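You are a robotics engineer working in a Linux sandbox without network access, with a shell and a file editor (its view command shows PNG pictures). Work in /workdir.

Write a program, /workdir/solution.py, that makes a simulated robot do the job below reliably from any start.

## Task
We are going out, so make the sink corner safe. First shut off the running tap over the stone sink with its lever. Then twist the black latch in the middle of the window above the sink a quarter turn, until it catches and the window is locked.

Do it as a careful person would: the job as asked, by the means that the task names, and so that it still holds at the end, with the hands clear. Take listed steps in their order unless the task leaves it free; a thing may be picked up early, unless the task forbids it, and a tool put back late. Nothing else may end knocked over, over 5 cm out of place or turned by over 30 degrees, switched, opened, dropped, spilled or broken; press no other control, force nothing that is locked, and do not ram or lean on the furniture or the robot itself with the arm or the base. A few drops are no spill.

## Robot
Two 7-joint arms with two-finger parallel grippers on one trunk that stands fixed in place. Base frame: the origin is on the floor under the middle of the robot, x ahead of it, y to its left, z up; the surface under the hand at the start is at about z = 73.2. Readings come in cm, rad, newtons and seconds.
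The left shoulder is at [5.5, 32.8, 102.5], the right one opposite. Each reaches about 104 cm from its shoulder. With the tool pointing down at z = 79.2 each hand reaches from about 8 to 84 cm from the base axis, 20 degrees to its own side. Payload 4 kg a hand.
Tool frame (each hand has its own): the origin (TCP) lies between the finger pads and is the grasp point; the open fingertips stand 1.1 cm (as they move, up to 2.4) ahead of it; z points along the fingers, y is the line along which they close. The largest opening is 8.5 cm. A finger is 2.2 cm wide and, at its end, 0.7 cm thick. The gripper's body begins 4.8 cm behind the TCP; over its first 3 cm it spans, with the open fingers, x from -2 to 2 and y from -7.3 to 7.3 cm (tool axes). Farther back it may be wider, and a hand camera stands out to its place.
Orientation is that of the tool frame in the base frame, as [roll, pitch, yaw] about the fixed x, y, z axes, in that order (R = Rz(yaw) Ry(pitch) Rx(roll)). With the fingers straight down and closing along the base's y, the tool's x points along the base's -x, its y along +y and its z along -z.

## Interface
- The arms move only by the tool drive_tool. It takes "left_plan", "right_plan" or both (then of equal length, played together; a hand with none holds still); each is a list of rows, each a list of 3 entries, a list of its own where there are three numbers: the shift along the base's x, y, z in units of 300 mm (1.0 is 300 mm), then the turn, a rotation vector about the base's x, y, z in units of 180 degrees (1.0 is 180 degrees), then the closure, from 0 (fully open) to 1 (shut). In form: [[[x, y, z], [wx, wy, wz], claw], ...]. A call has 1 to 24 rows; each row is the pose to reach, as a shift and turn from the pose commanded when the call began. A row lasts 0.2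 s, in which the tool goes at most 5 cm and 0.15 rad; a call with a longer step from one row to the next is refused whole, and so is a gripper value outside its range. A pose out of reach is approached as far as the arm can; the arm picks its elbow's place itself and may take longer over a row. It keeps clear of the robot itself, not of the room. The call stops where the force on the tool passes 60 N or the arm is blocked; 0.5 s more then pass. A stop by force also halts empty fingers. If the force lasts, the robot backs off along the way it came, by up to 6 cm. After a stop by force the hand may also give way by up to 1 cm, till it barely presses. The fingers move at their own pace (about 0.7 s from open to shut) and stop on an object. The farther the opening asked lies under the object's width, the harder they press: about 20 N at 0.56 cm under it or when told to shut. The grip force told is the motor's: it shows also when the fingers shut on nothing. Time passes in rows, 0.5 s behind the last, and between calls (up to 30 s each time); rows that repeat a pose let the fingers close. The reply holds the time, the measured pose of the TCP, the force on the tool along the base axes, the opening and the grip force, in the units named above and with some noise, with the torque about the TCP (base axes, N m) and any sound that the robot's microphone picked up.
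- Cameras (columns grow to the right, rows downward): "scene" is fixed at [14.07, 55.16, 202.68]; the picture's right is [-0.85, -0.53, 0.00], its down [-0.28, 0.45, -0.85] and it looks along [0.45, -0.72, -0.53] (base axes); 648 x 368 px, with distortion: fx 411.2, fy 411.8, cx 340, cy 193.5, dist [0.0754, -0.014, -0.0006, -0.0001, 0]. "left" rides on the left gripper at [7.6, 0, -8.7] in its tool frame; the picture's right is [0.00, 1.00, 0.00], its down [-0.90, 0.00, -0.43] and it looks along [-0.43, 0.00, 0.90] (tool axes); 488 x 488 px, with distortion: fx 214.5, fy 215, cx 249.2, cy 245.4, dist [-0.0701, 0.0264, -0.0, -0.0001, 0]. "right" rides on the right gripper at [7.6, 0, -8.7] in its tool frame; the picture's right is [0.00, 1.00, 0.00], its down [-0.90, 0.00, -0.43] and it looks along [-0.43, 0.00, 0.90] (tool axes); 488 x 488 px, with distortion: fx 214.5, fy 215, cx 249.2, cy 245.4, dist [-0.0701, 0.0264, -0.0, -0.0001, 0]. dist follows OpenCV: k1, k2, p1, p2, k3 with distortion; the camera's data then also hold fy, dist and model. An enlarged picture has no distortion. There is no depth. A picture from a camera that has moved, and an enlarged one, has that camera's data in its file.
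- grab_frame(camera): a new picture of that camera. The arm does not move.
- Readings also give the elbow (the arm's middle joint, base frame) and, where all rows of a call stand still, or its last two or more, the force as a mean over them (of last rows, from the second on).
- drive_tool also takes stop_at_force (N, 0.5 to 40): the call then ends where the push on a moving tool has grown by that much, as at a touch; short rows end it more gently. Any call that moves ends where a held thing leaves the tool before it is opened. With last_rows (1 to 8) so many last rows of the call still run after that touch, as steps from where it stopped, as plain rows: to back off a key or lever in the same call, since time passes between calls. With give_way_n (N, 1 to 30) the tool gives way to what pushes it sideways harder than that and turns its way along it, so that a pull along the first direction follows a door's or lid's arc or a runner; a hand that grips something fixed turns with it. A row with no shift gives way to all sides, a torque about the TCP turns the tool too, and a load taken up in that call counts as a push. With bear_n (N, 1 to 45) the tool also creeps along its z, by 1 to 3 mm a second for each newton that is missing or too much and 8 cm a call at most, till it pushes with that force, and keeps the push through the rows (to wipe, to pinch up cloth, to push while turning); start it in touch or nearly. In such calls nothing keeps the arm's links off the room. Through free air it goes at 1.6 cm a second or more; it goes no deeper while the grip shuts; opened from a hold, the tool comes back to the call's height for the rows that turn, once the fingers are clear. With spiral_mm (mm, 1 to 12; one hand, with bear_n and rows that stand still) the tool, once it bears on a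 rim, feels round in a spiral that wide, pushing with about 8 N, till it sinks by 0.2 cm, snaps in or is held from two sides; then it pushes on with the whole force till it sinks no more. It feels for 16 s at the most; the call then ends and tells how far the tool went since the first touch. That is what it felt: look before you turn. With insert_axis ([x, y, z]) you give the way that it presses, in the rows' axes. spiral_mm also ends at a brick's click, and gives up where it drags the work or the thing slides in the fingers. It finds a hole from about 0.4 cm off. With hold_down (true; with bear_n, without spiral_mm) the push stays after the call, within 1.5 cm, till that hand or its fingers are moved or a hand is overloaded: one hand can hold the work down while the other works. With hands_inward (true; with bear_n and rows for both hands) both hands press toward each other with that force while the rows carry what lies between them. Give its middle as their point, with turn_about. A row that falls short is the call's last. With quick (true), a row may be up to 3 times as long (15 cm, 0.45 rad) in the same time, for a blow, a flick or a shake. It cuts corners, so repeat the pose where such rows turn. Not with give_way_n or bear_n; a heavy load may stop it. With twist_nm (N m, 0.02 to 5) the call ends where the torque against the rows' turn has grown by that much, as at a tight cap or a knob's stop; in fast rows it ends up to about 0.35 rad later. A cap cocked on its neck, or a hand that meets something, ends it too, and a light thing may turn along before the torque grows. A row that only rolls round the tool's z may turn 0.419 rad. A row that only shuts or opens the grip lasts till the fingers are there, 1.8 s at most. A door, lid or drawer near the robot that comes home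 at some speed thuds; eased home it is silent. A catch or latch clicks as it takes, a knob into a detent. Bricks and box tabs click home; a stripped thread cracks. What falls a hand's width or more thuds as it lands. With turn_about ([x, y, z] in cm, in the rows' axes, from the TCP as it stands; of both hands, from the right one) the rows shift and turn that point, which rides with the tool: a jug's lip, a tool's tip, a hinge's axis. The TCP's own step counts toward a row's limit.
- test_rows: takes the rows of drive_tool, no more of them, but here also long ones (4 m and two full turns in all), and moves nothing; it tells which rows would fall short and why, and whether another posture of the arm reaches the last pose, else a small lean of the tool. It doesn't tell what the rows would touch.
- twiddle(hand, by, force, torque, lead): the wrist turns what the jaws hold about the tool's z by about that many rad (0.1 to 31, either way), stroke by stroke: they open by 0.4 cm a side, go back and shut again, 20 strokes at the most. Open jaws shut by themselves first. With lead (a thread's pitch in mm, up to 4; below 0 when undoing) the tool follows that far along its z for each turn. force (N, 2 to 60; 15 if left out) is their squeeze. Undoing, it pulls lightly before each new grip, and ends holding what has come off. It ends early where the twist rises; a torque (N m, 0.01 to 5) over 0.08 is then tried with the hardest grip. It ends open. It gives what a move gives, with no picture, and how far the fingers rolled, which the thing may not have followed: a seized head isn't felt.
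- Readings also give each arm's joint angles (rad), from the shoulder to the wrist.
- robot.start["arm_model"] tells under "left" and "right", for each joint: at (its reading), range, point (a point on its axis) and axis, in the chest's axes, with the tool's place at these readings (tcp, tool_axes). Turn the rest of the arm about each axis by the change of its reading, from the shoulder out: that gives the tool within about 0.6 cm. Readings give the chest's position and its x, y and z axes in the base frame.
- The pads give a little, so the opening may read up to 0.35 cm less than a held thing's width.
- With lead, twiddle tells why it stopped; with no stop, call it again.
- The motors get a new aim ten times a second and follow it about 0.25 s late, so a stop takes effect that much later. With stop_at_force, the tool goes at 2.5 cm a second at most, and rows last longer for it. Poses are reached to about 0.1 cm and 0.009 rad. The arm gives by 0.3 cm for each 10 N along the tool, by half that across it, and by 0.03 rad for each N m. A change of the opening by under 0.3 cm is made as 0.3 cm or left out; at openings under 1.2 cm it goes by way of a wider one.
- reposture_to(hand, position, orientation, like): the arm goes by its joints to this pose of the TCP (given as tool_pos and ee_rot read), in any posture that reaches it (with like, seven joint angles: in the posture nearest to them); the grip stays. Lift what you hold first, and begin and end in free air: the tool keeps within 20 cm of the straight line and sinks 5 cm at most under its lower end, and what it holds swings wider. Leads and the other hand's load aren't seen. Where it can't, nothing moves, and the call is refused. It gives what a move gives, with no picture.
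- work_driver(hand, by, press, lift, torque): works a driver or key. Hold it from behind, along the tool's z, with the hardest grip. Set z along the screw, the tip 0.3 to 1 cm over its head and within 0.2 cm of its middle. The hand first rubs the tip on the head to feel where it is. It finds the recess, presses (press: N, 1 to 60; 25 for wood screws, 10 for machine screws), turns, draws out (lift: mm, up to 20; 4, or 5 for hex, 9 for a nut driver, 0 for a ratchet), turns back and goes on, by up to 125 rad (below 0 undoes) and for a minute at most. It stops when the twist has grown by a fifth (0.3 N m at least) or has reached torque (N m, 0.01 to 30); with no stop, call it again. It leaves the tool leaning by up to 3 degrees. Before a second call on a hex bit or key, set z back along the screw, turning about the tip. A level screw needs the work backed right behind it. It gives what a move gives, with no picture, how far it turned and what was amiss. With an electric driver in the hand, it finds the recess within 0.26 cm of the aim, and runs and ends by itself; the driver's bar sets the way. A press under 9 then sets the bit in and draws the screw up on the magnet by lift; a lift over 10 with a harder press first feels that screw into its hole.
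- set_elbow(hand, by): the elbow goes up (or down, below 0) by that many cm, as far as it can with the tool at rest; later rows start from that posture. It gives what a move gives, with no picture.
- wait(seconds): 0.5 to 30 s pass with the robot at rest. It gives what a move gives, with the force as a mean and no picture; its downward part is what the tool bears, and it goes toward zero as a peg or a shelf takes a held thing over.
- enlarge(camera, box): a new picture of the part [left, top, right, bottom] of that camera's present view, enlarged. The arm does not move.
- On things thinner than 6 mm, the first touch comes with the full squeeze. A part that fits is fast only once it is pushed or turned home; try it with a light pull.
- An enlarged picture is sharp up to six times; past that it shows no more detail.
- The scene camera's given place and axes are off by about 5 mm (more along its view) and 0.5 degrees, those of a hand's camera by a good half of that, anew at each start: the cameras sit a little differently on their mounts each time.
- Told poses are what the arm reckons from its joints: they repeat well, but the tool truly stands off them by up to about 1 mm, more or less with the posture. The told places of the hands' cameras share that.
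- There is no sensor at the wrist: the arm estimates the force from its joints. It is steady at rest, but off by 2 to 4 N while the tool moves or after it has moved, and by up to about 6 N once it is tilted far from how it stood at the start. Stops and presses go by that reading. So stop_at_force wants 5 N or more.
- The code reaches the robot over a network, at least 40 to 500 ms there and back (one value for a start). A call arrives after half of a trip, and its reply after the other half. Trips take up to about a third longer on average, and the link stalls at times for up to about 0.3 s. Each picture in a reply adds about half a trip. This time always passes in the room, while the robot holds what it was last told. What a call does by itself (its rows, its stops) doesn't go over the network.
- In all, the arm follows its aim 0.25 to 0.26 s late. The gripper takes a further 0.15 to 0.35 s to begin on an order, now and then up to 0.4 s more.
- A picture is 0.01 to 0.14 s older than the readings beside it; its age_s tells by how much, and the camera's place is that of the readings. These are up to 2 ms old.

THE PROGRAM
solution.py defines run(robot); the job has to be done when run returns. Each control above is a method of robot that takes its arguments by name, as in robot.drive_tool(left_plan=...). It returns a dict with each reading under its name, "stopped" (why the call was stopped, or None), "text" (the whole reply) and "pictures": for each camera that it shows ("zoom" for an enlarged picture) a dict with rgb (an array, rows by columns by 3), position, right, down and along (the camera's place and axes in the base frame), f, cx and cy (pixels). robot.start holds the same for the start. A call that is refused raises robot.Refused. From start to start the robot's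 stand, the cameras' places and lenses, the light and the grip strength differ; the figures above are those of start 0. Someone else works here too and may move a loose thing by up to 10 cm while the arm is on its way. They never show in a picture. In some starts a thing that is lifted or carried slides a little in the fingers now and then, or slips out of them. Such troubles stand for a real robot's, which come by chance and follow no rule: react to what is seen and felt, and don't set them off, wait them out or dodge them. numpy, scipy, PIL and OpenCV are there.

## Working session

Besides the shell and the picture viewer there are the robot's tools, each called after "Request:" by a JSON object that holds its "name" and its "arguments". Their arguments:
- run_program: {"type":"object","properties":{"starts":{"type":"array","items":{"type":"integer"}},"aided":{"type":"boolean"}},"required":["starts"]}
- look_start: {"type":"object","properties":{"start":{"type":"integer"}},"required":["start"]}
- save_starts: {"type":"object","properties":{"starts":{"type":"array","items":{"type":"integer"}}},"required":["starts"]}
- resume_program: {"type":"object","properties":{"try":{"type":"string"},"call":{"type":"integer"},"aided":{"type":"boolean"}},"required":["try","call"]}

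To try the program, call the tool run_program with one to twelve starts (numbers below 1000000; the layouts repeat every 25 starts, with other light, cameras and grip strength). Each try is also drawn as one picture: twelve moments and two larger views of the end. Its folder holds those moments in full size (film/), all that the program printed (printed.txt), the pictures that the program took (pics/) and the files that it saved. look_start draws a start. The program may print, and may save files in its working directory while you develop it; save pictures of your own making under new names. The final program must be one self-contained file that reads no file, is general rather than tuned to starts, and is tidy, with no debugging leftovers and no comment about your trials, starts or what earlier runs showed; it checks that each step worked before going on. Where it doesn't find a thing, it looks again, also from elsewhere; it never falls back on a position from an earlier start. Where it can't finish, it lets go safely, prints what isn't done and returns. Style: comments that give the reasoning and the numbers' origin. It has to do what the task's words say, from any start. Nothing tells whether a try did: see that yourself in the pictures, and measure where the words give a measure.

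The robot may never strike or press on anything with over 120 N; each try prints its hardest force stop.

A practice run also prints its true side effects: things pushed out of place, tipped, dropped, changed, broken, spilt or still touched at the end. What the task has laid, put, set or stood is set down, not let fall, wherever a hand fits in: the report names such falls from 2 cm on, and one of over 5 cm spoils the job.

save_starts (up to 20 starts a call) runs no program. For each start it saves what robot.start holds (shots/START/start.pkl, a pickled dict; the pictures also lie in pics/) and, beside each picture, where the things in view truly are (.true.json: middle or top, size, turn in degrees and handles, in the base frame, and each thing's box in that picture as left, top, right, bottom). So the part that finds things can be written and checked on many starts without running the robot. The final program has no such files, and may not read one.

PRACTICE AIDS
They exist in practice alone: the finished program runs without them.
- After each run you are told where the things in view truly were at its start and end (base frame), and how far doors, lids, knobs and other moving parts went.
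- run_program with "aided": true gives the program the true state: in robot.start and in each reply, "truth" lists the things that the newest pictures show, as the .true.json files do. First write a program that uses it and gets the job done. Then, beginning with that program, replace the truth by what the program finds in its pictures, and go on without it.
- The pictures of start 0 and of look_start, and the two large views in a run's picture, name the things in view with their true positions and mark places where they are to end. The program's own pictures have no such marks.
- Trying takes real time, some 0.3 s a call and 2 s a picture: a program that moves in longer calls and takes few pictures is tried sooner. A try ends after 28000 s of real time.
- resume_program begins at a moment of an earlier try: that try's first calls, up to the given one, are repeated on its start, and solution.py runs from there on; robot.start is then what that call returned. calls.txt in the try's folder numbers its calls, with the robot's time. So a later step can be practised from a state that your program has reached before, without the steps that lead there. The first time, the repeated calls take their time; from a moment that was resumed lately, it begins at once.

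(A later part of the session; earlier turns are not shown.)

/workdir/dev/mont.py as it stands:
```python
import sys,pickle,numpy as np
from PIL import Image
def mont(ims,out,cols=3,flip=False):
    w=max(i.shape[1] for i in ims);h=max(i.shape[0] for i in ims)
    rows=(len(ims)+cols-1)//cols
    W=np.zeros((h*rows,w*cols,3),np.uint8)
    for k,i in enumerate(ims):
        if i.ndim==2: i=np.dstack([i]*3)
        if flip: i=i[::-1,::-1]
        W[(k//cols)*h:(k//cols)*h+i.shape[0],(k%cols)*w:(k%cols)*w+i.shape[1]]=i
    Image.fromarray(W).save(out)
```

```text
truly, at the start (base frame, cm): tap lever middle [65.3, -23.0, 95.0], turned to 20.0 degrees (shut 0.0, open 40.0); sink window latch middle [69.1, -19.9, 160.2], turned to 90.0 degrees (shut 0.0, open 90.0); mixer tap spout middle [58.2, -17.0, 115.2], turned to 0.0 degrees (shut 0.0, open 60.0); sponge middle [66.5, -51.0, 89.8]
truly, at the end (base frame, cm): tap lever middle [66.0, -23.0, 95.1], turned to -0.0 degrees (shut 0.0, open 40.0); sink window latch middle [69.1, -18.8, 158.9], turned to 0.1 degrees (shut 0.0, open 90.0); sink window lower locking rod middle [71.4, -18.5, 150.6], slid to 0.0 (shut -0.1, open 2.8); mixer tap spout middle [58.2, -17.0, 115.2], turned to 0.0 degrees (shut 0.0, open 60.0)
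truly, parts that move: tap lever turns from 0 (shut) to 40 (open) degrees: 20 at the start, -0 to 20 on the way, -0 at the end; sink window latch turns from 0 (shut) to 90 (open) degrees: 90 at the start, -0 to 90 on the way, 0.1 at the end; mixer tap spout turns from 0 (shut) to 60 (open) degrees: 0 at the start, 0 to 0 on the way, 0 at the end; sink window lower locking rod slides from -1 (shut) to 28 (open) mm: 26 at the start, -0 to 26 on the way, 0 at the end
nger_force: 38.4
right_joint angles: [-1.885, -0.274, -1.73, 0.956, -0.279, 0.548, -0.209]
right_elbow: [8.49, -21.2, 142.81]
right joints allow a turn about the tool's z of: [3.142, -3.665]
chest position: [-0.0, 0.0, 102.5]
chest axes: [[1.0, 0.0, 0.0001], [0.0, 1.0, 0.0001], [-0.0001, -0.0001, 1.0]]
go [ 66.4 -20.  159. ] -> [66.37, -20.04, 159.01] q [-1.906, -0.257, -1.787, 0.953, -0.215, 0.546, -0.061] el [8.5, -21.92, 143.0] F [0.5, 2.4, 3.5] [0.64, 0.74, -0.57] w 1.6 stopped in row 13 (right hand): the torque grew by the amount asked; the commanded pose is now the measured one [('t', 74.8)]
t: 74.8
left_tool_pos: [37.34, 33.57, 112.96]
left_ee_rot: [3.142, 0.0, -3.14]
left_wrist_force: [0.9, 0.5, -0.4]
left_ft_torque: [-0.14, -0.06, -0.02]
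left_width: 8.51
left_finger_force: 0.0
left_joint angles: [-1.861, -0.257, -1.454, 1.567, -0.257, 1.604, -2.738]
left_elbow: [8.19, 21.89, 142.98]
right_tool_pos: [66.37, -20.04, 159.01]
right_ee_rot: [2.037, -1.566, 1.108]
right_wrist_force: [0.5, 2.4, 3.5]
right_ft_torque: [0.64, 0.74, -0.57]
right_width: 1.6
right_finger_force: 39.2
right_joint angles: [-1.906, -0.257, -1.787, 0.953, -0.215, 0.546, -0.061]
right_elbow: [8.5, -21.92, 143.0]
right joints allow a turn about the tool's z of: [3.491, -3.491]
chest position: [0.01, 0.01, 102.5]
chest axes: [[1.0, 0.0, 0.0], [0.0, 1.0, 0.0], [0.0, 0.0, 1.0]]
stopped in row 13 (right hand): the torque grew by the amount asked; the commanded pose is now the measured one
go [ 66.4 -20.  159. ] -> [66.37, -20.04, 159.01] q [-1.906, -0.255, -1.787, 0.953, -0.215, 0.546, -0.063] el [8.39, -22.01, 143.0] F [0.6, 3.5, 3.9] [0.43, 0.73, -0.54] w 3.89 None [('t', 77.1)]
go [ 54.5 -20.  159. ] -> [54.55, -19.98, 158.98] q [-0.878, -0.304, -0.855, 1.197, -0.089, 0.569, -0.15] el [-2.92, -23.4, 142.5] F [2.2, 3.9, 1.2] [0.45, 0.25, -0.6] w 3.89 None [('t', 79.5)]
go [ 54.5 -20.  159. ] -> [54.47, -20.02, 159.0] q [-0.873, -0.305, -0.85, 1.201, -0.089, 0.565, -0.147] el [-3.01, -23.42, 142.51] F [0.6, 2.7, 2.5] [0.55, 0.56, -0.44] w 8.51 None [('t', 81.5)]
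O [('tap lever', -0.0), ('sink window latch', 0.1), ('sink window lower locking rod', 0.0), ('mixer tap spout', 0.0)]
go [ 54.5 -11.  159. ] -> [54.49, -10.99, 158.98] q [-1.349, -0.555, -0.953, 1.061, -0.648, 0.752, -1.56] el [0.31, -11.1, 137.9] F [-0.9, 3.7, 1.3] [0.49, 0.32, -0.45] w 8.51 None [('t', 85.7)]
J2 [('tap lever', -0.0), ('sink window latch', 0.1), ('sink window lower locking rod', 0.0), ('mixer tap spout', 0.0)]

start 5: the program ran to its end; ended at 86 s after 56 calls; force stops 0; side effects: none; picture: runs/004_start5/film.png
truly, at the start (base frame, cm): tap lever middle [65.3, -18.0, 95.0], turned to 20.0 degrees (shut 0.0, open 40.0); sink window latch middle [69.1, -14.9, 160.2], turned to 90.0 degrees (shut 0.0, open 90.0); mixer tap spout middle [58.2, -12.0, 115.2], turned to 0.0 degrees (shut 0.0, open 60.0); sponge middle [66.5, -46.0, 89.8]
truly, at the end (base frame, cm): tap lever middle [66.0, -18.0, 95.1], turned to -0.0 degrees (shut 0.0, open 40.0); sink window latch middle [69.1, -13.8, 158.9], turned to 0.1 degrees (shut 0.0, open 90.0); sink window lower locking rod middle [71.4, -13.5, 150.6], slid to 0.0 (shut -0.1, open 2.8); mixer tap spout middle [58.2, -12.0, 115.2], turned to 0.0 degrees (shut 0.0, open 60.0)
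truly, parts that move: tap lever turns from 0 (shut) to 40 (open) degrees: 20 at the start, -0 to 20 on the way, -0 at the end; sink window latch turns from 0 (shut) to 90 (open) degrees: 90 at the start, -0 to 90 on the way, 0.1 at the end; mixer tap spout turns from 0 (shut) to 60 (open) degrees: 0 at the start, 0 to 0 on the way, 0 at the end; sink window lower locking rod slides from -1 (shut) to 28 (open) mm: 26 at the start, -0 to 26 on the way, 0 at the end
inger_force: 36.7
right_joint angles: [-1.887, -0.342, -1.758, 0.876, -0.192, 0.602, -0.36]
right_elbow: [9.31, -18.6, 141.9]
right joints allow a turn about the tool's z of: [3.142, -3.84]
chest position: [0.02, 0.01, 102.47]
chest axes: [[1.0, 0.0, -0.0002], [0.0, 1.0, 0.0], [0.0002, 0.0, 1.0]]
go [ 66.4 -15.  159. ] -> [66.38, -15.02, 158.98] q [-1.901, -0.328, -1.801, 0.874, -0.155, 0.602, -0.188] el [9.4, -19.17, 142.1] F [-0.4, 0.6, 1.4] [0.0, 0.63, 0.03] w 1.59 stopped in row 13 (right hand): the torque grew by the amount asked; the commanded pose is now the measured one [('t', 75.2)]
t: 75.2
left_tool_pos: [37.39, 33.49, 112.93]
left_ee_rot: [-3.142, 0.0, 3.14]
left_wrist_force: [-0.7, 2.3, -1.2]
left_ft_torque: [-0.27, -0.18, 0.12]
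left_width: 8.51
left_finger_force: 0.1
left_joint angles: [-1.861, -0.258, -1.454, 1.567, -0.257, 1.604, -2.738]
left_elbow: [8.19, 21.81, 143.02]
right_tool_pos: [66.38, -15.02, 158.98]
right_ee_rot: [2.677, -1.564, 0.466]
right_wrist_force: [-0.4, 0.6, 1.4]
right_ft_torque: [0.0, 0.63, 0.03]
right_width: 1.59
right_finger_force: 36.8
right_joint angles: [-1.901, -0.328, -1.801, 0.874, -0.155, 0.602, -0.188]
right_elbow: [9.4, -19.17, 142.1]
right joints allow a turn about the tool's z of: [3.316, -3.665]
chest position: [0.01, 0.01, 102.47]
chest axes: [[1.0, 0.0, -0.0001], [0.0, 1.0, 0.0], [0.0001, 0.0, 1.0]]
stopped in row 13 (right hand): the torque grew by the amount asked; the commanded pose is now the measured one
go [ 66.4 -15.  159. ] -> [66.37, -15.01, 158.9] q [-1.897, -0.33, -1.798, 0.88, -0.155, 0.597, -0.19] el [9.3, -19.08, 142.1] F [-0.4, -0.3, 1.6] [0.01, 0.33, -0.12] w 3.89 None [('t', 77.8)]
go [ 54.5 -15.  159. ] -> [54.54, -15.04, 159.0] q [-1.012, -0.321, -1.075, 1.124, 0.058, 0.621, -0.326] el [-2.1, -21.82, 142.2] F [0.9, -0.4, 1.3] [0.06, 0.15, -0.02] w 3.89 None [('t', 80.1)]
go [ 54.5 -15.  159. ] -> [54.49, -14.96, 159.01] q [-1.011, -0.323, -1.073, 1.126, 0.059, 0.618, -0.323] el [-2.11, -21.7, 142.19] F [0.2, -0.2, 1.9] [0.06, 0.36, -0.06] w 8.51 None [('t', 81.6)]
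O [('tap lever', -0.0), ('sink window latch', 0.1), ('sink window lower locking rod', 0.0), ('mixer tap spout', 0.0)]
go [ 54.5  -6.  159. ] -> [54.46, -6.03, 158.98] q [-1.403, -0.588, -1.051, 0.956, -0.543, 0.794, -1.719] el [1.18, -9.68, 137.2] F [0.9, -0.2, 1.2] [0.1, 0.18, -0.13] w 8.51 None [('t', 85.5)]
J2 [('tap lever', -0.0), ('sink window latch', 0.1), ('sink window lower locking rod', 0.0), ('mixer tap spout', 0.0)]

start 6: the program ran to its end; ended at 94 s after 56 calls; force stops 0; side effects: none; picture: runs/004_start6/film.png
truly, at the start (base frame, cm): tap lever middle [65.3, -13.0, 95.0], turned to 20.0 degrees (shut 0.0, open 40.0); sink window latch middle [69.1, -9.9, 160.2], turned to 90.0 degrees (shut 0.0, open 90.0); mixer tap spout middle [58.2, -7.0, 115.2], turned to 0.0 degrees (shut 0.0, open 60.0); sponge middle [66.5, -41.0, 89.8]
truly, at the end (base frame, cm): tap lever middle [66.0, -13.0, 95.1], turned to -0.0 degrees (shut 0.0, open 40.0); sink window latch middle [69.1, -8.8, 158.9], turned to 0.1 degrees (shut 0.0, open 90.0); sink window lower locking rod middle [71.4, -8.5, 150.6], slid to 0.0 (shut -0.1, open 2.8); mixer tap spout middle [58.2, -7.0, 115.2], turned to -0.0 degrees (shut 0.0, open 60.0)
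truly, parts that move: tap lever turns from 0 (shut) to 40 (open) degrees: 20 at the start, -0 to 20 on the way, -0 at the end; sink window latch turns from 0 (shut) to 90 (open) degrees: 90 at the start, -0 to 90 on the way, 0.1 at the end; mixer tap spout turns from 0 (shut) to 60 (open) degrees: 0 at the start, 0 to 0 on the way, -0 at the end; sink window lower locking rod slides from -1 (shut) to 28 (open) mm: 26 at the start, -0 to 26 on the way, 0 at the end
1.901, -0.44, -1.712, 0.771, -0.246, 0.679, -0.426]
right_elbow: [10.79, -15.11, 140.31]
right joints allow a turn about the tool's z of: [2.967, -3.84]
chest position: [-0.01, -0.02, 102.49]
chest axes: [[1.0, 0.0, 0.0001], [0.0, 1.0, 0.0001], [-0.0001, -0.0001, 1.0]]
go [ 66.4 -10.  159. ] -> [66.37, -10.08, 159.01] q [-1.897, -0.424, -1.744, 0.787, -0.209, 0.66, -0.251] el [10.48, -15.71, 140.6] F [-1.3, -1.2, -1.0] [0.22, -0.04, -0.35] w 1.6 stopped in row 13 (right hand): the torque grew by the amount asked; the commanded pose is now the measured one [('t', 82.4)]
t: 82.4
left_tool_pos: [37.32, 33.55, 112.93]
left_ee_rot: [3.142, -0.002, -3.14]
left_wrist_force: [0.3, 1.8, -0.1]
left_ft_torque: [-0.15, 0.1, 0.07]
left_width: 8.52
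left_finger_force: 0.1
left_joint angles: [-1.862, -0.258, -1.454, 1.569, -0.257, 1.604, -2.738]
left_elbow: [8.2, 21.81, 142.97]
right_tool_pos: [66.37, -10.08, 159.01]
right_ee_rot: [1.325, -1.571, 1.819]
right_wrist_force: [-1.3, -1.2, -1.0]
right_ft_torque: [0.22, -0.04, -0.35]
right_width: 1.6
right_finger_force: 38.7
right_joint angles: [-1.897, -0.424, -1.744, 0.787, -0.209, 0.66, -0.251]
right_elbow: [10.48, -15.71, 140.6]
right joints allow a turn about the tool's z of: [3.142, -3.665]
chest position: [-0.0, -0.02, 102.49]
chest axes: [[1.0, 0.0, 0.0], [0.0, 1.0, 0.0001], [0.0, -0.0001, 1.0]]
stopped in row 13 (right hand): the torque grew by the amount asked; the commanded pose is now the measured one
go [ 66.4 -10.1 159. ] -> [66.37, -10.1, 158.99] q [-1.895, -0.424, -1.742, 0.789, -0.209, 0.656, -0.253] el [10.48, -15.71, 140.6] F [-1.4, -1.0, -1.8] [0.07, -0.12, -0.16] w 3.88 None [('t', 84.7)]
go [ 54.5 -10.  159. ] -> [54.53, -9.99, 159.0] q [-1.192, -0.396, -1.216, 1.047, -0.007, 0.665, -0.363] el [-1.08, -17.81, 141.11] F [-1.5, -1.0, -2.5] [0.05, -0.29, -0.15] w 3.88 None [('t', 87.2)]
go [ 54.5 -10.  159. ] -> [54.48, -9.95, 158.98] q [-1.185, -0.4, -1.211, 1.054, -0.005, 0.656, -0.361] el [-1.19, -17.69, 140.98] F [-1.5, -0.5, -1.7] [0.04, -0.11, -0.25] w 8.52 None [('t', 88.8)]
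O [('tap lever', -0.0), ('sink window latch', 0.1), ('sink window lower locking rod', 0.0), ('mixer tap spout', -0.0)]
go [ 54.5  -1.  159. ] -> [54.51, -1.0, 158.98] q [-1.499, -0.644, -1.091, 0.819, -0.564, 0.88, -1.815] el [3.29, -7.41, 135.8] F [-1.0, -0.8, -1.8] [0.03, -0.15, -0.13] w 8.52 None [('t', 93.2)]
J2 [('tap lever', -0.0), ('sink window latch', 0.1), ('sink window lower locking rod', 0.0), ('mixer tap spout', -0.0)]

start 7: the program ran to its end; ended at 96 s after 56 calls; force stops 0; side effects: none; picture: runs/004_start7/film.png
truly, at the start (base frame, cm): tap lever middle [65.3, -23.0, 95.0], turned to 20.0 degrees (shut 0.0, open 40.0); sink window latch middle [69.1, -19.9, 160.2], turned to 90.0 degrees (shut 0.0, open 90.0); mixer tap spout middle [58.2, -17.0, 115.2], turned to 0.0 degrees (shut 0.0, open 60.0); sponge middle [66.5, -51.0, 89.8]
truly, at the end (base frame, cm): tap lever middle [66.0, -23.0, 95.1], turned to -0.0 degrees (shut 0.0, open 40.0); sink window latch middle [69.1, -18.8, 158.9], turned to 0.0 degrees (shut 0.0, open 90.0); sink window lower locking rod middle [71.4, -18.5, 150.6], slid to 0.0 (shut -0.1, open 2.8); mixer tap spout middle [58.2, -17.0, 115.2], turned to 0.0 degrees (shut 0.0, open 60.0)
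truly, parts that move: tap lever turns from 0 (shut) to 40 (open) degrees: 20 at the start, -0 to 20 on the way, -0 at the end; sink window latch turns from 0 (shut) to 90 (open) degrees: 90 at the start, -0 to 90 on the way, 0 at the end; mixer tap spout turns from 0 (shut) to 60 (open) degrees: 0 at the start, 0 to 0 on the way, 0 at the end; sink window lower locking rod slides from -1 (shut) to 28 (open) mm: 26 at the start, -0 to 26 on the way, 0 at the end

right_finger_force: 29.6
right_joint angles: [-1.874, -0.271, -1.724, 0.967, -0.279, 0.532, -0.206]
right_elbow: [8.3, -21.29, 142.91]
right joints allow a turn about the tool's z of: [3.316, -3.665]
chest position: [-0.02, 0.0, 102.47]
chest axes: [[1.0, 0.0, 0.0002], [0.0, 1.0, 0.0], [-0.0002, 0.0, 1.0]]
go [ 66.4 -20.  159. ] -> [66.34, -19.99, 159.06] q [-1.894, -0.264, -1.763, 0.955, -0.236, 0.545, -0.052] el [8.4, -21.6, 142.9] F [-0.2, 0.6, 2.8] [0.18, 0.43, -0.01] w 1.6 stopped in row 12 (right hand): the torque grew by the amount asked; the commanded pose is now the measured one [('t', 83.0)]
t: 83.0
left_tool_pos: [37.36, 33.57, 112.95]
left_ee_rot: [3.141, 0.0, 3.142]
left_wrist_force: [-0.3, 1.8, 1.1]
left_ft_torque: [-0.31, 0.0, 0.06]
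left_width: 8.51
left_finger_force: 0.1
left_joint angles: [-1.861, -0.257, -1.454, 1.567, -0.257, 1.604, -2.738]
left_elbow: [8.21, 21.81, 142.99]
right_tool_pos: [66.34, -19.99, 159.06]
right_ee_rot: [1.532, -1.565, 1.609]
right_wrist_force: [-0.2, 0.6, 2.8]
right_ft_torque: [0.18, 0.43, -0.01]
right_width: 1.6
right_finger_force: 29.7
right_joint angles: [-1.894, -0.264, -1.763, 0.955, -0.236, 0.545, -0.052]
right_elbow: [8.4, -21.6, 142.9]
right joints allow a turn about the tool's z of: [3.491, -3.491]
chest position: [0.0, 0.0, 102.47]
chest axes: [[1.0, 0.0, 0.0], [0.0, 1.0, 0.0], [0.0, 0.0, 1.0]]
stopped in row 12 (right hand): the torque grew by the amount asked; the commanded pose is now the measured one
go [ 66.3 -20.  159.1] -> [66.36, -19.98, 159.08] q [-1.895, -0.264, -1.763, 0.955, -0.236, 0.543, -0.051] el [8.49, -21.61, 142.89] F [-1.3, 1.4, 0.3] [0.14, 0.29, -0.16] w 3.89 None [('t', 85.3)]
go [ 54.5 -20.  159. ] -> [54.49, -20.05, 158.96] q [-0.894, -0.314, -0.853, 1.204, -0.12, 0.564, -0.126] el [-3.0, -23.02, 142.29] F [1.7, 1.4, 1.6] [0.21, 0.42, -0.04] w 3.89 None [('t', 88.0)]
go [ 54.5 -20.  159. ] -> [54.56, -19.96, 158.97] q [-0.902, -0.312, -0.862, 1.197, -0.12, 0.571, -0.134] el [-2.9, -22.9, 142.4] F [1.2, 0.9, 1.3] [0.23, 0.45, 0.06] w 8.51 None [('t', 89.7)]
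O [('tap lever', -0.0), ('sink window latch', 0.0), ('sink window lower locking rod', 0.0), ('mixer tap spout', 0.0)]
go [ 54.5 -11.  159. ] -> [54.44, -11.11, 159.04] q [-1.347, -0.56, -0.941, 1.073, -0.672, 0.745, -1.543] el [0.19, -10.9, 137.8] F [0.8, 0.1, -0.9] [0.4, 0.13, 0.24] w 8.51 None [('t', 94.5)]
J2 [('tap lever', -0.0), ('sink window latch', 0.0), ('sink window lower locking rod', 0.0), ('mixer tap spout', 0.0)]

start 8: the program ran to its end; ended at 99 s after 56 calls; force stops 0; side effects: none; picture: runs/004_start8/film.png
truly, at the start (base frame, cm): tap lever middle [65.3, -18.0, 95.0], turned to 20.0 degrees (shut 0.0, open 40.0); sink window latch middle [69.1, -14.9, 160.2], turned to 90.0 degrees (shut 0.0, open 90.0); mixer tap spout middle [58.2, -12.0, 115.2], turned to 0.0 degrees (shut 0.0, open 60.0); sponge middle [66.5, -46.0, 89.8]
truly, at the end (base frame, cm): tap lever middle [66.0, -18.0, 95.1], turned to -0.0 degrees (shut 0.0, open 40.0); sink window latch middle [69.1, -13.8, 158.9], turned to 0.1 degrees (shut 0.0, open 90.0); sink window lower locking rod middle [71.4, -13.5, 150.6], slid to 0.0 (shut -0.1, open 2.8); mixer tap spout middle [58.2, -12.0, 115.2], turned to -0.0 degrees (shut 0.0, open 60.0)
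truly, parts that move: tap lever turns from 0 (shut) to 40 (open) degrees: 20 at the start, -0 to 20 on the way, -0 at the end; sink window latch turns from 0 (shut) to 90 (open) degrees: 90 at the start, 0.1 to 90 on the way, 0.1 at the end; mixer tap spout turns from 0 (shut) to 60 (open) degrees: 0 at the start, 0 to 0 on the way, -0 at the end; sink window lower locking rod slides from -1 (shut) to 28 (open) mm: 26 at the start, 0 to 26 on the way, 0 at the end
finger_force: 30.2
right_joint angles: [-2.152, -0.801, -0.651, 0.897, -1.772, 1.154, 0.094]
right_elbow: [22.21, -7.19, 131.49]
right joints allow a turn about the tool's z of: [3.142, -3.491]
chest position: [-0.01, 0.01, 102.48]
chest axes: [[1.0, 0.0, 0.0], [0.0, 1.0, 0.0], [0.0, 0.0, 1.0]]
go [ 66.4 -15.  159. ] -> [66.41, -15.03, 158.95] q [-2.164, -0.803, -0.639, 0.895, -1.792, 1.169, 0.276] el [22.51, -7.29, 131.39] F [1.0, -2.0, -0.8] [0.29, -0.23, 0.13] w 1.61 stopped in row 12 (right hand): the torque grew by the amount asked; the commanded pose is now the measured one [('t', 86.3)]
t: 86.3
left_tool_pos: [37.35, 33.56, 112.96]
left_ee_rot: [3.141, 0.0, -3.141]
left_wrist_force: [-0.3, -0.3, -0.3]
left_ft_torque: [-0.06, -0.1, 0.1]
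left_width: 8.5
left_finger_force: 0.1
left_joint angles: [-1.862, -0.257, -1.454, 1.567, -0.257, 1.604, -2.74]
left_elbow: [8.19, 21.8, 143.0]
right_tool_pos: [66.41, -15.03, 158.95]
right_ee_rot: [-1.017, -1.571, -2.122]
right_wrist_force: [1.0, -2.0, -0.8]
right_ft_torque: [0.29, -0.23, 0.13]
right_width: 1.61
right_finger_force: 29.7
right_joint angles: [-2.164, -0.803, -0.639, 0.895, -1.792, 1.169, 0.276]
right_elbow: [22.51, -7.29, 131.39]
right joints allow a turn about the tool's z of: [3.316, -3.316]
chest position: [-0.01, 0.01, 102.48]
chest axes: [[1.0, 0.0, 0.0], [0.0, 1.0, 0.0], [0.0, 0.0, 1.0]]
stopped in row 12 (right hand): the torque grew by the amount asked; the commanded pose is now the measured one
go [ 66.4 -15.  159. ] -> [66.41, -15.03, 158.95] q [-2.162, -0.803, -0.639, 0.897, -1.794, 1.168, 0.279] el [22.51, -7.29, 131.39] F [0.9, -2.3, -0.9] [0.12, -0.12, 0.25] w 3.88 None [('t', 88.6)]
go [ 54.5 -15.  159. ] -> [54.45, -15.02, 159.01] q [-1.88, -0.817, -0.403, 1.15, -1.707, 1.311, 0.4] el [14.8, -3.41, 131.1] F [0.7, -1.8, 0.0] [-0.05, -0.08, 0.06] w 3.88 None [('t', 91.1)]
go [ 54.5 -15.  159. ] -> [54.54, -14.94, 159.0] q [-1.881, -0.819, -0.403, 1.141, -1.7, 1.309, 0.389] el [14.9, -3.38, 131.11] F [1.2, -2.0, 0.0] [-0.06, -0.13, 0.07] w 8.5 None [('t', 93.3)]
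O [('tap lever', -0.0), ('sink window latch', 0.1), ('sink window lower locking rod', 0.0), ('mixer tap spout', -0.0)]
go [ 54.5  -6.  159. ] -> [54.5, -6.07, 159.01] q [-1.833, -0.869, -0.396, 0.965, -1.604, 1.274, -1.424] el [13.8, -1.69, 129.52] F [0.8, -3.4, -1.1] [-0.02, -0.26, 0.39] w 8.5 None [('t', 98.1)]
J2 [('tap lever', -0.0), ('sink window latch', 0.1), ('sink window lower locking rod', 0.0), ('mixer tap spout', -0.0)]

start 9: the program ran to its end; ended at 73 s after 56 calls; force stops 0; side effects: none; picture: runs/004_start9/film.png
truly, at the start (base frame, cm): tap lever middle [65.3, -13.0, 95.0], turned to 20.0 degrees (shut 0.0, open 40.0); sink window latch middle [69.1, -9.9, 160.2], turned to 90.0 degrees (shut 0.0, open 90.0); mixer tap spout middle [58.2, -7.0, 115.2], turned to 0.0 degrees (shut 0.0, open 60.0); sponge middle [66.5, -41.0, 89.8]
truly, at the end (base frame, cm): tap lever middle [66.0, -13.0, 95.1], turned to -0.0 degrees (shut 0.0, open 40.0); sink window latch middle [69.1, -8.8, 158.9], turned to 0.1 degrees (shut 0.0, open 90.0); sink window lower locking rod middle [71.4, -8.5, 150.6], slid to 0.0 (shut -0.1, open 2.8); mixer tap spout middle [58.2, -7.0, 115.2], turned to -0.0 degrees (shut 0.0, open 60.0)
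truly, parts that move: tap lever turns from 0 (shut) to 40 (open) degrees: 20 at the start, -0 to 20 on the way, -0 at the end; sink window latch turns from 0 (shut) to 90 (open) degrees: 90 at the start, 0.1 to 90 on the way, 0.1 at the end; mixer tap spout turns from 0 (shut) to 60 (open) degrees: 0 at the start, 0 to 0 on the way, -0 at the end; sink window lower locking rod slides from -1 (shut) to 28 (open) mm: 26 at the start, 0 to 26 on the way, 0 at the end
ger_force: 43.0
right_joint angles: [-1.897, -0.431, -1.721, 0.784, -0.25, 0.663, -0.41]
right_elbow: [10.6, -15.4, 140.51]
right joints allow a turn about the tool's z of: [2.967, -3.84]
chest position: [0.0, 0.02, 102.49]
chest axes: [[1.0, 0.0, 0.0], [0.0, 1.0, 0.0], [0.0, 0.0, 1.0]]
go [ 66.4 -10.  159. ] -> [66.38, -9.99, 159.05] q [-1.902, -0.424, -1.747, 0.782, -0.211, 0.661, -0.251] el [10.61, -15.71, 140.59] F [0.5, -1.1, 2.0] [0.04, 0.1, -0.07] w 1.6 stopped in row 12 (right hand): the torque grew by the amount asked; the commanded pose is now the measured one [('t', 63.3)]
t: 63.3
left_tool_pos: [37.33, 33.46, 112.9]
left_ee_rot: [3.14, -0.002, 3.138]
left_wrist_force: [-1.2, 1.4, -2.9]
left_ft_torque: [-0.12, -0.18, -0.09]
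left_width: 8.52
left_finger_force: 0.0
left_joint angles: [-1.859, -0.26, -1.452, 1.567, -0.257, 1.604, -2.735]
left_elbow: [8.21, 21.7, 143.01]
right_tool_pos: [66.38, -9.99, 159.05]
right_ee_rot: [-1.965, -1.571, -1.175]
right_wrist_force: [0.5, -1.1, 2.0]
right_ft_torque: [0.04, 0.1, -0.07]
right_width: 1.6
right_finger_force: 42.8
right_joint angles: [-1.902, -0.424, -1.747, 0.782, -0.211, 0.661, -0.251]
right_elbow: [10.61, -15.71, 140.59]
right joints allow a turn about the tool's z of: [3.142, -3.665]
chest position: [0.0, 0.02, 102.49]
chest axes: [[1.0, 0.0, 0.0], [0.0, 1.0, 0.0], [0.0, 0.0, 1.0]]
stopped in row 12 (right hand): the torque grew by the amount asked; the commanded pose is now the measured one
go [ 66.4 -10.  159. ] -> [66.38, -9.99, 159.05] q [-1.901, -0.424, -1.747, 0.782, -0.211, 0.661, -0.251] el [10.61, -15.71, 140.59] F [-0.2, -1.5, 0.5] [-0.12, 0.05, 0.04] w 3.88 None [('t', 65.1)]
go [ 54.5 -10.  159. ] -> [54.48, -10.07, 158.98] q [-1.183, -0.394, -1.211, 1.052, -0.003, 0.661, -0.363] el [-1.2, -17.89, 141.11] F [0.1, -0.6, 0.0] [-0.1, -0.12, 0.02] w 3.88 None [('t', 67.2)]
go [ 54.5 -10.  159. ] -> [54.52, -9.89, 159.08] q [-1.203, -0.4, -1.223, 1.037, -0.005, 0.674, -0.368] el [-1.0, -17.48, 141.01] F [-0.5, -1.1, -1.0] [-0.11, -0.28, 0.0] w 8.52 None [('t', 69.1)]
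O [('tap lever', -0.0), ('sink window latch', 0.1), ('sink window lower locking rod', 0.0), ('mixer tap spout', -0.0)]
go [ 54.5  -1.  159. ] -> [54.49, -1.0, 158.94] q [-1.497, -0.649, -1.087, 0.824, -0.56, 0.876, -1.815] el [3.2, -7.28, 135.71] F [0.1, -2.1, -0.9] [-0.16, -0.22, 0.04] w 8.52 None [('t', 72.4)]
J2 [('tap lever', -0.0), ('sink window latch', 0.1), ('sink window lower locking rod', 0.0), ('mixer tap spout', -0.0)]

start 10: the program ran to its end; ended at 95 s after 56 calls; force stops 0; side effects: none; picture: runs/004_start10/film.png
truly, at the start (base frame, cm): tap lever middle [65.3, -23.0, 95.0], turned to 20.0 degrees (shut 0.0, open 40.0); sink window latch middle [69.1, -19.9, 160.2], turned to 90.0 degrees (shut 0.0, open 90.0); mixer tap spout middle [58.2, -17.0, 115.2], turned to 0.0 degrees (shut 0.0, open 60.0); sponge middle [66.5, -51.0, 89.8]
truly, at the end (base frame, cm): tap lever middle [66.0, -23.0, 95.1], turned to -0.0 degrees (shut 0.0, open 40.0); sink window latch middle [69.1, -18.8, 158.9], turned to 0.1 degrees (shut 0.0, open 90.0); sink window lower locking rod middle [71.4, -18.5, 150.6], slid to 0.0 (shut -0.1, open 2.8); mixer tap spout middle [58.2, -17.0, 115.2], turned to -0.0 degrees (shut 0.0, open 60.0)
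truly, parts that move: tap lever turns from 0 (shut) to 40 (open) degrees: 20 at the start, -0 to 20 on the way, -0 at the end; sink window latch turns from 0 (shut) to 90 (open) degrees: 90 at the start, 0 to 90 on the way, 0.1 at the end; mixer tap spout turns from 0 (shut) to 60 (open) degrees: 0 at the start, 0 to 0 on the way, -0 at the end; sink window lower locking rod slides from -1 (shut) to 28 (open) mm: 26 at the start, 0 to 26 on the way, 0 at the end
nger_force: 37.2
right_joint angles: [-1.868, -0.284, -1.686, 0.967, -0.333, 0.538, -0.183]
right_elbow: [8.39, -20.7, 142.7]
right joints allow a turn about the tool's z of: [3.142, -3.665]
chest position: [-0.01, -0.01, 102.48]
chest axes: [[1.0, 0.0, 0.0001], [0.0, 1.0, 0.0], [-0.0001, 0.0, 1.0]]
go [ 66.4 -20.  159. ] -> [66.39, -20.04, 159.03] q [-1.883, -0.278, -1.721, 0.956, -0.286, 0.546, -0.028] el [8.5, -21.1, 142.81] F [-1.6, -0.1, 2.8] [0.33, 0.07, -0.4] w 1.6 stopped in row 12 (right hand): the torque grew by the amount asked; the commanded pose is now the measured one [('t', 82.3)]
t: 82.3
left_tool_pos: [37.34, 33.52, 112.93]
left_ee_rot: [3.141, 0.0, 3.142]
left_wrist_force: [0.6, -0.4, 0.0]
left_ft_torque: [0.02, 0.02, 0.07]
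left_width: 8.51
left_finger_force: 0.0
left_joint angles: [-1.861, -0.257, -1.454, 1.567, -0.257, 1.604, -2.738]
left_elbow: [8.2, 21.92, 143.0]
right_tool_pos: [66.39, -20.04, 159.03]
right_ee_rot: [0.749, -1.569, 2.391]
right_wrist_force: [-1.6, -0.1, 2.8]
right_ft_torque: [0.33, 0.07, -0.4]
right_width: 1.6
right_finger_force: 36.3
right_joint angles: [-1.883, -0.278, -1.721, 0.956, -0.286, 0.546, -0.028]
right_elbow: [8.5, -21.1, 142.81]
right joints allow a turn about the tool's z of: [3.316, -3.491]
chest position: [-0.01, -0.01, 102.48]
chest axes: [[1.0, 0.0, 0.0], [0.0, 1.0, 0.0], [0.0, 0.0, 1.0]]
stopped in row 12 (right hand): the torque grew by the amount asked; the commanded pose is now the measured one
go [ 66.4 -20.  159. ] -> [66.39, -20.05, 159.04] q [-1.881, -0.278, -1.721, 0.958, -0.286, 0.545, -0.03] el [8.5, -21.1, 142.81] F [-1.9, 0.4, 2.3] [0.06, 0.56, -0.31] w 3.87 None [('t', 84.4)]
go [ 54.5 -20.  159. ] -> [54.48, -20.03, 159.04] q [-0.934, -0.328, -0.859, 1.199, -0.18, 0.572, -0.094] el [-2.92, -22.2, 142.21] F [0.1, -0.5, 1.5] [0.06, 0.32, 0.07] w 3.87 None [('t', 87.0)]
go [ 54.5 -20.  159. ] -> [54.51, -19.98, 159.02] q [-0.932, -0.33, -0.859, 1.206, -0.18, 0.562, -0.093] el [-2.99, -22.19, 142.1] F [-1.2, -1.4, 1.3] [0.03, 0.38, 0.14] w 8.51 None [('t', 88.7)]
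O [('tap lever', -0.0), ('sink window latch', 0.1), ('sink window lower locking rod', 0.0), ('mixer tap spout', -0.0)]
go [ 54.5 -11.  159. ] -> [54.5, -10.97, 158.93] q [-1.368, -0.578, -0.922, 1.073, -0.726, 0.761, -1.515] el [0.53, -10.31, 137.5] F [-0.1, -0.7, 1.8] [0.05, 0.5, 0.04] w 8.51 None [('t', 93.3)]
J2 [('tap lever', -0.0), ('sink window latch', 0.1), ('sink window lower locking rod', 0.0), ('mixer tap spout', -0.0)]

start 11: the program ran to its end; ended at 72 s after 56 calls; force stops 0; side effects: none; picture: runs/004_start11/film.png
truly, at the start (base frame, cm): tap lever middle [65.3, -18.0, 95.0], turned to 20.0 degrees (shut 0.0, open 40.0); sink window latch middle [69.1, -14.9, 160.2], turned to 90.0 degrees (shut 0.0, open 90.0); mixer tap spout middle [58.2, -12.0, 115.2], turned to 0.0 degrees (shut 0.0, open 60.0); sponge middle [66.5, -46.0, 89.8]
truly, at the end (base frame, cm): tap lever middle [66.0, -18.0, 95.1], turned to -0.0 degrees (shut 0.0, open 40.0); sink window latch middle [69.1, -13.8, 158.9], turned to 0.1 degrees (shut 0.0, open 90.0); sink window lower locking rod middle [71.4, -13.5, 150.6], slid to 0.0 (shut -0.1, open 2.8); mixer tap spout middle [58.2, -12.0, 115.2], turned to 0.0 degrees (shut 0.0, open 60.0)
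truly, parts that move: tap lever turns from 0 (shut) to 40 (open) degrees: 20 at the start, -0 to 20 on the way, -0 at the end; sink window latch turns from 0 (shut) to 90 (open) degrees: 90 at the start, 0.1 to 90 on the way, 0.1 at the end; mixer tap spout turns from 0 (shut) to 60 (open) degrees: 0 at the start, 0 to 0 on the way, 0 at the end; sink window lower locking rod slides from -1 (shut) to 28 (open) mm: 26 at the start, 0 to 26 on the way, 0 at the end

right_joint angles: [-1.883, -0.333, -1.777, 0.89, -0.164, 0.581, -0.363]
right_elbow: [9.21, -18.99, 142.01]
right joints allow a turn about the tool's z of: [3.142, -3.84]
chest position: [-0.01, 0.02, 102.46]
chest axes: [[1.0, 0.0, 0.0001], [0.0, 1.0, 0.0], [-0.0001, 0.0, 1.0]]
go [ 66.4 -15.  159. ] -> [66.36, -14.98, 159.09] q [-1.902, -0.326, -1.813, 0.876, -0.131, 0.593, -0.206] el [9.31, -19.32, 142.11] F [0.9, 0.4, -0.1] [0.44, 0.28, -0.31] w 1.59 stopped in row 12 (right hand): the torque grew by the amount asked; the commanded pose is now the measured one [('t', 62.7)]
t: 62.7
left_tool_pos: [37.34, 33.53, 112.94]
left_ee_rot: [3.142, 0.0, -3.141]
left_wrist_force: [0.9, -0.2, 1.0]
left_ft_torque: [-0.02, -0.18, -0.11]
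left_width: 8.53
left_finger_force: 0.0
left_joint angles: [-1.861, -0.257, -1.454, 1.567, -0.257, 1.604, -2.738]
left_elbow: [8.21, 21.9, 143.01]
right_tool_pos: [66.36, -14.98, 159.09]
right_ee_rot: [2.218, -1.571, 0.923]
right_wrist_force: [0.9, 0.4, -0.1]
right_ft_torque: [0.44, 0.28, -0.31]
right_width: 1.59
right_finger_force: 41.2
right_joint angles: [-1.902, -0.326, -1.813, 0.876, -0.131, 0.593, -0.206]
right_elbow: [9.31, -19.32, 142.11]
right joints allow a turn about the tool's z of: [3.316, -3.665]
chest position: [-0.01, 0.02, 102.46]
chest axes: [[1.0, 0.0, 0.0001], [0.0, 1.0, 0.0], [-0.0001, 0.0, 1.0]]
stopped in row 12 (right hand): the torque grew by the amount asked; the commanded pose is now the measured one
go [ 66.4 -15.  159.1] -> [66.36, -14.98, 159.09] q [-1.902, -0.326, -1.813, 0.876, -0.131, 0.595, -0.208] el [9.31, -19.32, 142.11] F [1.6, 0.5, -1.3] [0.23, 0.16, -0.31] w 3.88 None [('t', 64.5)]
go [ 54.5 -15.  159. ] -> [54.55, -15.07, 158.96] q [-0.998, -0.318, -1.073, 1.133, 0.087, 0.611, -0.349] el [-2.1, -22.0, 142.31] F [1.7, 1.4, -1.2] [0.45, 0.06, -0.4] w 3.88 None [('t', 66.7)]
go [ 54.5 -15.  159. ] -> [54.48, -14.89, 159.09] q [-1.007, -0.319, -1.084, 1.126, 0.087, 0.618, -0.351] el [-2.1, -21.89, 142.29] F [2.5, 1.7, -1.2] [0.26, 0.08, -0.49] w 8.53 None [('t', 68.0)]
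O [('tap lever', -0.0), ('sink window latch', 0.1), ('sink window lower locking rod', 0.0), ('mixer tap spout', 0.0)]
go [ 54.5  -6.  159. ] -> [54.5, -6.01, 158.96] q [-1.398, -0.581, -1.066, 0.956, -0.517, 0.787, -1.721] el [1.11, -9.9, 137.31] F [1.7, 0.1, -0.1] [0.23, 0.25, -0.36] w 8.53 None [('t', 71.3)]
J2 [('tap lever', -0.0), ('sink window latch', 0.1), ('sink window lower locking rod', 0.0), ('mixer tap spout', 0.0)]

start 12: the program ran to its end; ended at 81 s after 56 calls; force stops 0; side effects: none; picture: runs/004_start12/film.png
truly, at the start (base frame, cm): tap lever middle [65.3, -13.0, 95.0], turned to 20.0 degrees (shut 0.0, open 40.0); sink window latch middle [69.1, -9.9, 160.2], turned to 90.0 degrees (shut 0.0, open 90.0); mixer tap spout middle [58.2, -7.0, 115.2], turned to 0.0 degrees (shut 0.0, open 60.0); sponge middle [66.5, -41.0, 89.8]
truly, at the end (base frame, cm): tap lever middle [66.0, -13.0, 95.1], turned to -0.0 degrees (shut 0.0, open 40.0); sink window latch middle [69.1, -8.8, 158.9], turned to 0.0 degrees (shut 0.0, open 90.0); sink window lower locking rod middle [71.4, -8.5, 150.6], slid to 0.0 (shut -0.1, open 2.8); mixer tap spout middle [58.2, -7.0, 115.2], turned to -0.0 degrees (shut 0.0, open 60.0)
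truly, parts that move: tap lever turns from 0 (shut) to 40 (open) degrees: 20 at the start, -0 to 20 on the way, -0 at the end; sink window latch turns from 0 (shut) to 90 (open) degrees: 90 at the start, -0 to 90 on the way, 0 at the end; mixer tap spout turns from 0 (shut) to 60 (open) degrees: 0 at the start, 0 to 0 on the way, -0 at the end; sink window lower locking rod slides from -1 (shut) to 28 (open) mm: 26 at the start, -0 to 26 on the way, 0 at the end
3.5, 2.2]
right_mean force: [-1.71, -3.53, 2.33]
right_ft_torque: [0.06, -0.15, 0.09]
right_width: 1.61
right_finger_force: 22.6
right_joint angles: [-1.904, -0.438, -1.714, 0.768, -0.25, 0.682, -0.417]
right_elbow: [10.81, -15.19, 140.31]
right joints allow a turn about the tool's z of: [2.967, -3.84]
chest position: [0.01, -0.02, 102.48]
chest axes: [[1.0, 0.0, -0.0001], [0.0, 1.0, 0.0001], [0.0001, -0.0001, 1.0]]
go [ 66.4 -10.  159. ] -> [66.37, -10.01, 159.0] q [-1.899, -0.417, -1.759, 0.789, -0.194, 0.654, -0.173] el [10.51, -15.89, 140.7] F [-0.5, -5.1, 1.5] [0.58, 0.0, 0.22] w 1.8 None [('t', 71.3)]
t: 71.3
left_tool_pos: [37.38, 33.48, 112.94]
left_ee_rot: [-3.14, 0.002, -3.142]
left_wrist_force: [0.0, 1.3, -0.3]
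left_mean force: [0.04, 1.2, -0.32]
left_ft_torque: [-0.27, -0.06, -0.08]
left_width: 8.52
left_finger_force: 0.1
left_joint angles: [-1.861, -0.257, -1.454, 1.567, -0.257, 1.604, -2.738]
left_elbow: [8.19, 21.92, 143.0]
right_tool_pos: [66.37, -10.01, 159.0]
right_ee_rot: [1.55, -1.483, 1.599]
right_wrist_force: [-0.5, -5.1, 1.5]
right_mean force: [-0.71, -5.03, 1.54]
right_ft_torque: [0.58, 0.0, 0.22]
right_width: 1.8
right_finger_force: 22.9
right_joint angles: [-1.899, -0.417, -1.759, 0.789, -0.194, 0.654, -0.173]
right_elbow: [10.51, -15.89, 140.7]
right joints allow a turn about the tool's z of: [3.142, -3.665]
chest position: [0.01, -0.02, 102.48]
chest axes: [[1.0, 0.0, -0.0001], [0.0, 1.0, 0.0002], [0.0001, -0.0002, 1.0]]
go [ 66.4 -10.  159. ] -> [66.32, -9.95, 159.0] q [-1.899, -0.417, -1.763, 0.789, -0.187, 0.654, -0.157] el [10.41, -15.91, 140.69] F [-3.0, -2.0, 1.7] [-0.19, -0.09, 0.3] w 3.89 None [('t', 73.3)]
go [ 54.5 -10.  159. ] -> [54.59, -10.05, 159.01] q [-1.176, -0.374, -1.248, 1.045, 0.065, 0.665, -0.316] el [-1.01, -18.69, 141.4] F [-2.3, -2.1, 1.5] [-0.05, 0.03, 0.24] w 3.89 None [('t', 75.6)]
go [ 54.5 -10.  159. ] -> [54.43, -9.91, 159.01] q [-1.187, -0.391, -1.232, 1.042, 0.031, 0.672, -0.393] el [-1.09, -17.98, 141.2] F [-2.0, -2.6, 2.0] [0.02, 0.11, 0.2] w 8.52 None [('t', 77.0)]
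O [('tap lever', -0.0), ('sink window latch', 0.0), ('sink window lower locking rod', 0.0), ('mixer tap spout', -0.0)]
go [ 54.5  -1.  159. ] -> [54.51, -0.94, 158.93] q [-1.497, -0.639, -1.108, 0.813, -0.532, 0.881, -1.833] el [3.21, -7.59, 135.89] F [-1.9, -2.3, 1.4] [-0.06, 0.09, 0.26] w 8.52 None [('t', 80.7)]
J2 [('tap lever', -0.0), ('sink window latch', 0.0), ('sink window lower locking rod', 0.0), ('mixer tap spout', -0.0)]
```

```bash
cd /workdir; grep -il -e sound -e click -e heard runs/00*/printed.txt; for i in 1 2 3 9 12; do echo == $i; grep '^go' runs/004_start$i/printed.txt | cut -c1-215 | sed -e 's/ q \[.*\] el/ el/' | sed -n '1,18p' | awk 'NR<=18' | cut -c1-140| sed -n '2p;7,9p;14,17p'; done; python -c "
import sys; sys.path.insert(0,'dev')
from mont import *
import cv2
ims=[]
for i in (1,2,4,7,8,11):
  L=pickle.load(open(f'runs/004_start{i}/log.pkl','rb'))
  ims+=[cv2.resize(L[k]['rgb'],(326,326),interpolation=cv2.INTER_AREA) for k in ['A','Sz','Cz','Dz','G','Jz']]
mont(ims,'m.png',cols=6,flip=True)
"
```

```text
== 1
go [ 37 -16 126] -> [37.06, -16.0, 125.96] el [-14.09, -7.8, 129.5] F [0.3, -0.3, 1.0] [-0.22, 0.01, 0.06] w 8.53 None [('t', 6.1)]
go [ 59.4 -24.3 101.8] -> [59.39, -24.27, 101.79] el [15.19, -33.31, 143.48] F [-0.1, -0.9, 1.2] [-0.01, 0.07, -0.02] w 0.0 None [('t', 19.8
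go [ 62.6 -24.3 102.3] -> [62.5, -24.4, 102.39] el [17.22, -33.8, 142.99] F [-5.4, 0.2, 2.0] [-0.53, -0.08, -0.24] w 0.0 None [('t', 24.0)]
go [ 65.  -24.3 102.1] -> [63.44, -24.43, 102.35] el [17.9, -33.61, 142.79] F [-2.1, -1.3, 3.5] [-0.33, 0.29, -0.05] w 0.0 stopped in row 14
go [ 40.  -39.  148.2] -> [39.94, -39.02, 148.26] el [-8.5, -25.91, 141.3] F [1.5, -1.2, -0.8] [-0.12, -0.14, -0.13] w 8.53 None [('t', 41.2
go [ 42.  -23.  153.2] -> [42.07, -23.04, 153.13] el [-9.5, -9.31, 133.6] F [2.2, -0.2, -1.3] [-0.51, -0.55, -0.44] w 8.53 None [('t', 43.5)
go [ 54.5 -20.  159. ] -> [54.41, -20.04, 158.98] el [1.3, -11.61, 138.4] F [2.0, -0.5, 0.2] [-0.35, -0.03, -0.2] w 8.53 None [('t', 45.5)]
go [ 54.5 -20.  159. ] -> [54.57, -19.93, 159.02] el [-1.69, -17.29, 140.81] F [2.7, -0.5, -0.7] [-0.22, -0.33, -0.31] w 8.53 None [('t', 49
== 2
go [ 37 -16 126] -> [37.04, -15.94, 125.95] el [-14.2, -7.71, 129.4] F [-2.6, -2.7, -0.2] [-0.01, -0.48, 0.39] w 8.53 None [('t', 6.1)]
go [ 59.4 -19.3 101.8] -> [59.38, -19.29, 101.81] el [15.19, -30.32, 143.4] F [-3.3, -2.5, 1.9] [-0.05, -0.26, 0.04] w 0.0 None [('t', 20.2)
go [ 62.6 -19.3 102.3] -> [62.38, -19.36, 102.33] el [17.2, -30.6, 143.0] F [-8.5, 0.5, 1.8] [-0.43, -0.41, -0.39] w 0.0 None [('t', 24.4)]
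go [ 65.  -19.3 102.1] -> [63.59, -19.39, 102.32] el [18.12, -30.71, 142.69] F [-7.2, -2.6, 0.8] [0.01, -0.54, 0.02] w 0.0 stopped in row 15
go [ 40.  -34.  148.2] -> [39.99, -34.01, 148.27] el [-11.91, -24.81, 139.6] F [-1.5, -0.5, 1.1] [-0.26, -0.18, -0.16] w 8.53 None [('t', 42
go [ 42.  -18.  153.2] -> [42.08, -17.97, 153.23] el [-10.82, -8.79, 132.6] F [-1.9, -1.2, 0.7] [-0.33, -0.16, 0.08] w 8.53 None [('t', 45.3
go [ 54.5 -15.  159. ] -> [54.46, -15.02, 158.94] el [1.12, -10.1, 137.41] F [-2.7, 1.2, -0.6] [-0.14, -0.35, -0.24] w 8.53 None [('t', 47.4
go [ 54.5 -15.  159. ] -> [54.57, -14.98, 159.02] el [-1.4, -15.91, 140.21] F [-0.9, 0.7, 0.1] [-0.19, -0.27, -0.12] w 8.53 None [('t', 51.6
== 3
go [ 37 -16 126] -> [37.02, -16.0, 125.97] el [-14.11, -7.59, 129.39] F [0.3, 1.7, -0.9] [0.24, 0.0, -0.03] w 8.51 None [('t', 5.8)]
go [ 59.4 -14.3 101.8] -> [59.41, -14.3, 101.82] el [21.01, -40.8, 141.0] F [-1.4, 1.2, 0.4] [0.14, 0.0, -0.23] w 0.0 None [('t', 19.0)]
go [ 62.6 -14.3 102.3] -> [62.41, -14.38, 102.37] el [22.19, -40.3, 140.61] F [-7.2, 1.2, 2.1] [-0.05, 0.07, -0.4] w 0.0 None [('t', 23.1)]
go [ 65.  -14.3 102.1] -> [63.46, -14.38, 102.35] el [23.0, -40.4, 140.3] F [-5.1, 0.5, 3.0] [0.08, 0.11, -0.18] w 0.0 stopped in row 14 (ri
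go [ 40.  -29.  148.2] -> [40.05, -29.02, 148.19] el [-1.91, -12.88, 138.6] F [-0.7, 1.6, -0.6] [0.41, 0.2, -0.42] w 8.51 None [('t', 38.5)]
go [ 42.  -13.  153.2] -> [41.94, -13.01, 153.21] el [5.41, 1.98, 125.81] F [-0.2, 3.3, -2.3] [0.51, -0.09, -0.53] w 8.51 None [('t', 41.8)]
go [ 54.5 -10.  159. ] -> [54.59, -9.82, 159.0] el [13.73, -2.2, 130.1] F [-0.2, 3.7, 0.2] [0.45, 0.11, -0.55] w 8.51 None [('t', 44.4)]
go [ 54.5 -10.  159. ] -> [54.43, -10.09, 158.92] el [14.91, -2.21, 129.7] F [0.0, 2.6, -1.9] [0.45, -0.03, -0.3] w 8.51 None [('t', 49.0)]
== 9
go [ 37 -16 126] -> [37.05, -15.93, 126.0] el [-14.19, -7.59, 129.3] F [0.9, -1.6, -0.5] [-0.1, -0.14, 0.05] w 8.52 None [('t', 5.4)]
go [ 59.4 -14.3 101.8] -> [59.43, -14.26, 101.81] el [15.39, -27.69, 143.22] F [0.0, -1.8, -0.3] [0.03, -0.17, 0.09] w 0.0 None [('t', 17.1)
go [ 62.6 -14.3 102.3] -> [62.38, -14.37, 102.3] el [17.42, -28.11, 142.7] F [-6.5, -0.1, 1.8] [-0.19, -0.1, -0.24] w 0.0 None [('t', 21.0)]
go [ 65.  -14.3 102.1] -> [63.46, -14.43, 102.32] el [18.1, -28.01, 142.5] F [-2.3, -0.7, 0.6] [-0.13, 0.07, -0.01] w 0.0 stopped in row 15 
go [ 40.  -29.  148.2] -> [40.01, -29.02, 148.3] el [-17.41, -44.19, 135.6] F [-1.2, -0.3, 0.2] [-0.13, -0.16, -0.27] w 8.52 None [('t', 36.
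go [ 42.  -13.  153.2] -> [42.0, -13.03, 153.11] el [-13.39, -11.9, 133.31] F [-0.4, -2.1, 0.8] [-0.15, -0.08, 0.15] w 8.52 None [('t', 38.2
go [ 54.5 -10.  159. ] -> [54.44, -10.0, 159.06] el [2.2, -7.89, 136.01] F [-0.5, -0.4, -1.1] [-0.12, -0.25, -0.09] w 8.52 None [('t', 39.8)
go [ 54.5 -10.  159. ] -> [54.57, -10.06, 159.03] el [-0.3, -12.81, 138.82] F [-0.2, -0.7, -1.1] [-0.15, -0.3, -0.02] w 8.52 None [('t', 43.
== 12
go [ 37 -16 126] -> [37.0, -15.96, 125.97] el [-14.21, -7.79, 129.51] F [0.2, -0.4, 0.7] [-0.12, -0.11, -0.16] w 8.52 None [('t', 5.7)]
go [ 59.4 -14.3 101.8] -> [59.43, -14.26, 101.75] el [15.39, -27.49, 143.1] F [-1.0, 0.2, 2.1] [-0.3, 0.04, -0.1] w 0.0 None [('t', 18.9)]
go [ 62.6 -14.3 102.3] -> [62.47, -14.38, 102.34] el [17.41, -28.12, 142.7] F [-6.1, -1.3, 2.1] [-0.15, -0.03, -0.08] w 0.0 None [('t', 22.9
go [ 65.  -14.3 102.1] -> [63.47, -14.38, 102.36] el [18.2, -28.2, 142.52] F [-4.0, -1.5, 3.6] [-0.08, 0.05, -0.11] w 0.0 stopped in row 15 
go [ 40.  -29.  148.2] -> [39.99, -28.98, 148.31] el [-17.4, -44.1, 135.61] F [-2.2, -2.2, 2.1] [-0.29, 0.0, 0.17] w 8.47 None [('t', 39.0)]
go [ 42.  -13.  153.2] -> [42.07, -13.02, 153.07] el [-13.09, -11.5, 133.2] F [-1.7, -2.1, 1.3] [-0.1, 0.01, 0.2] w 8.47 None [('t', 41.1)]
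go [ 54.5 -10.  159. ] -> [54.53, -10.03, 159.14] el [2.5, -7.69, 135.9] F [-2.2, -1.3, 1.7] [-0.23, 0.13, -0.03] w 8.47 None [('t', 42.7)]
go [ 54.5 -10.  159. ] -> [54.44, -9.94, 158.95] el [-0.42, -12.81, 138.79] F [-2.3, -2.1, 2.7] [-0.14, 0.09, 0.39] w 8.47 None [('t', 46.4)
```

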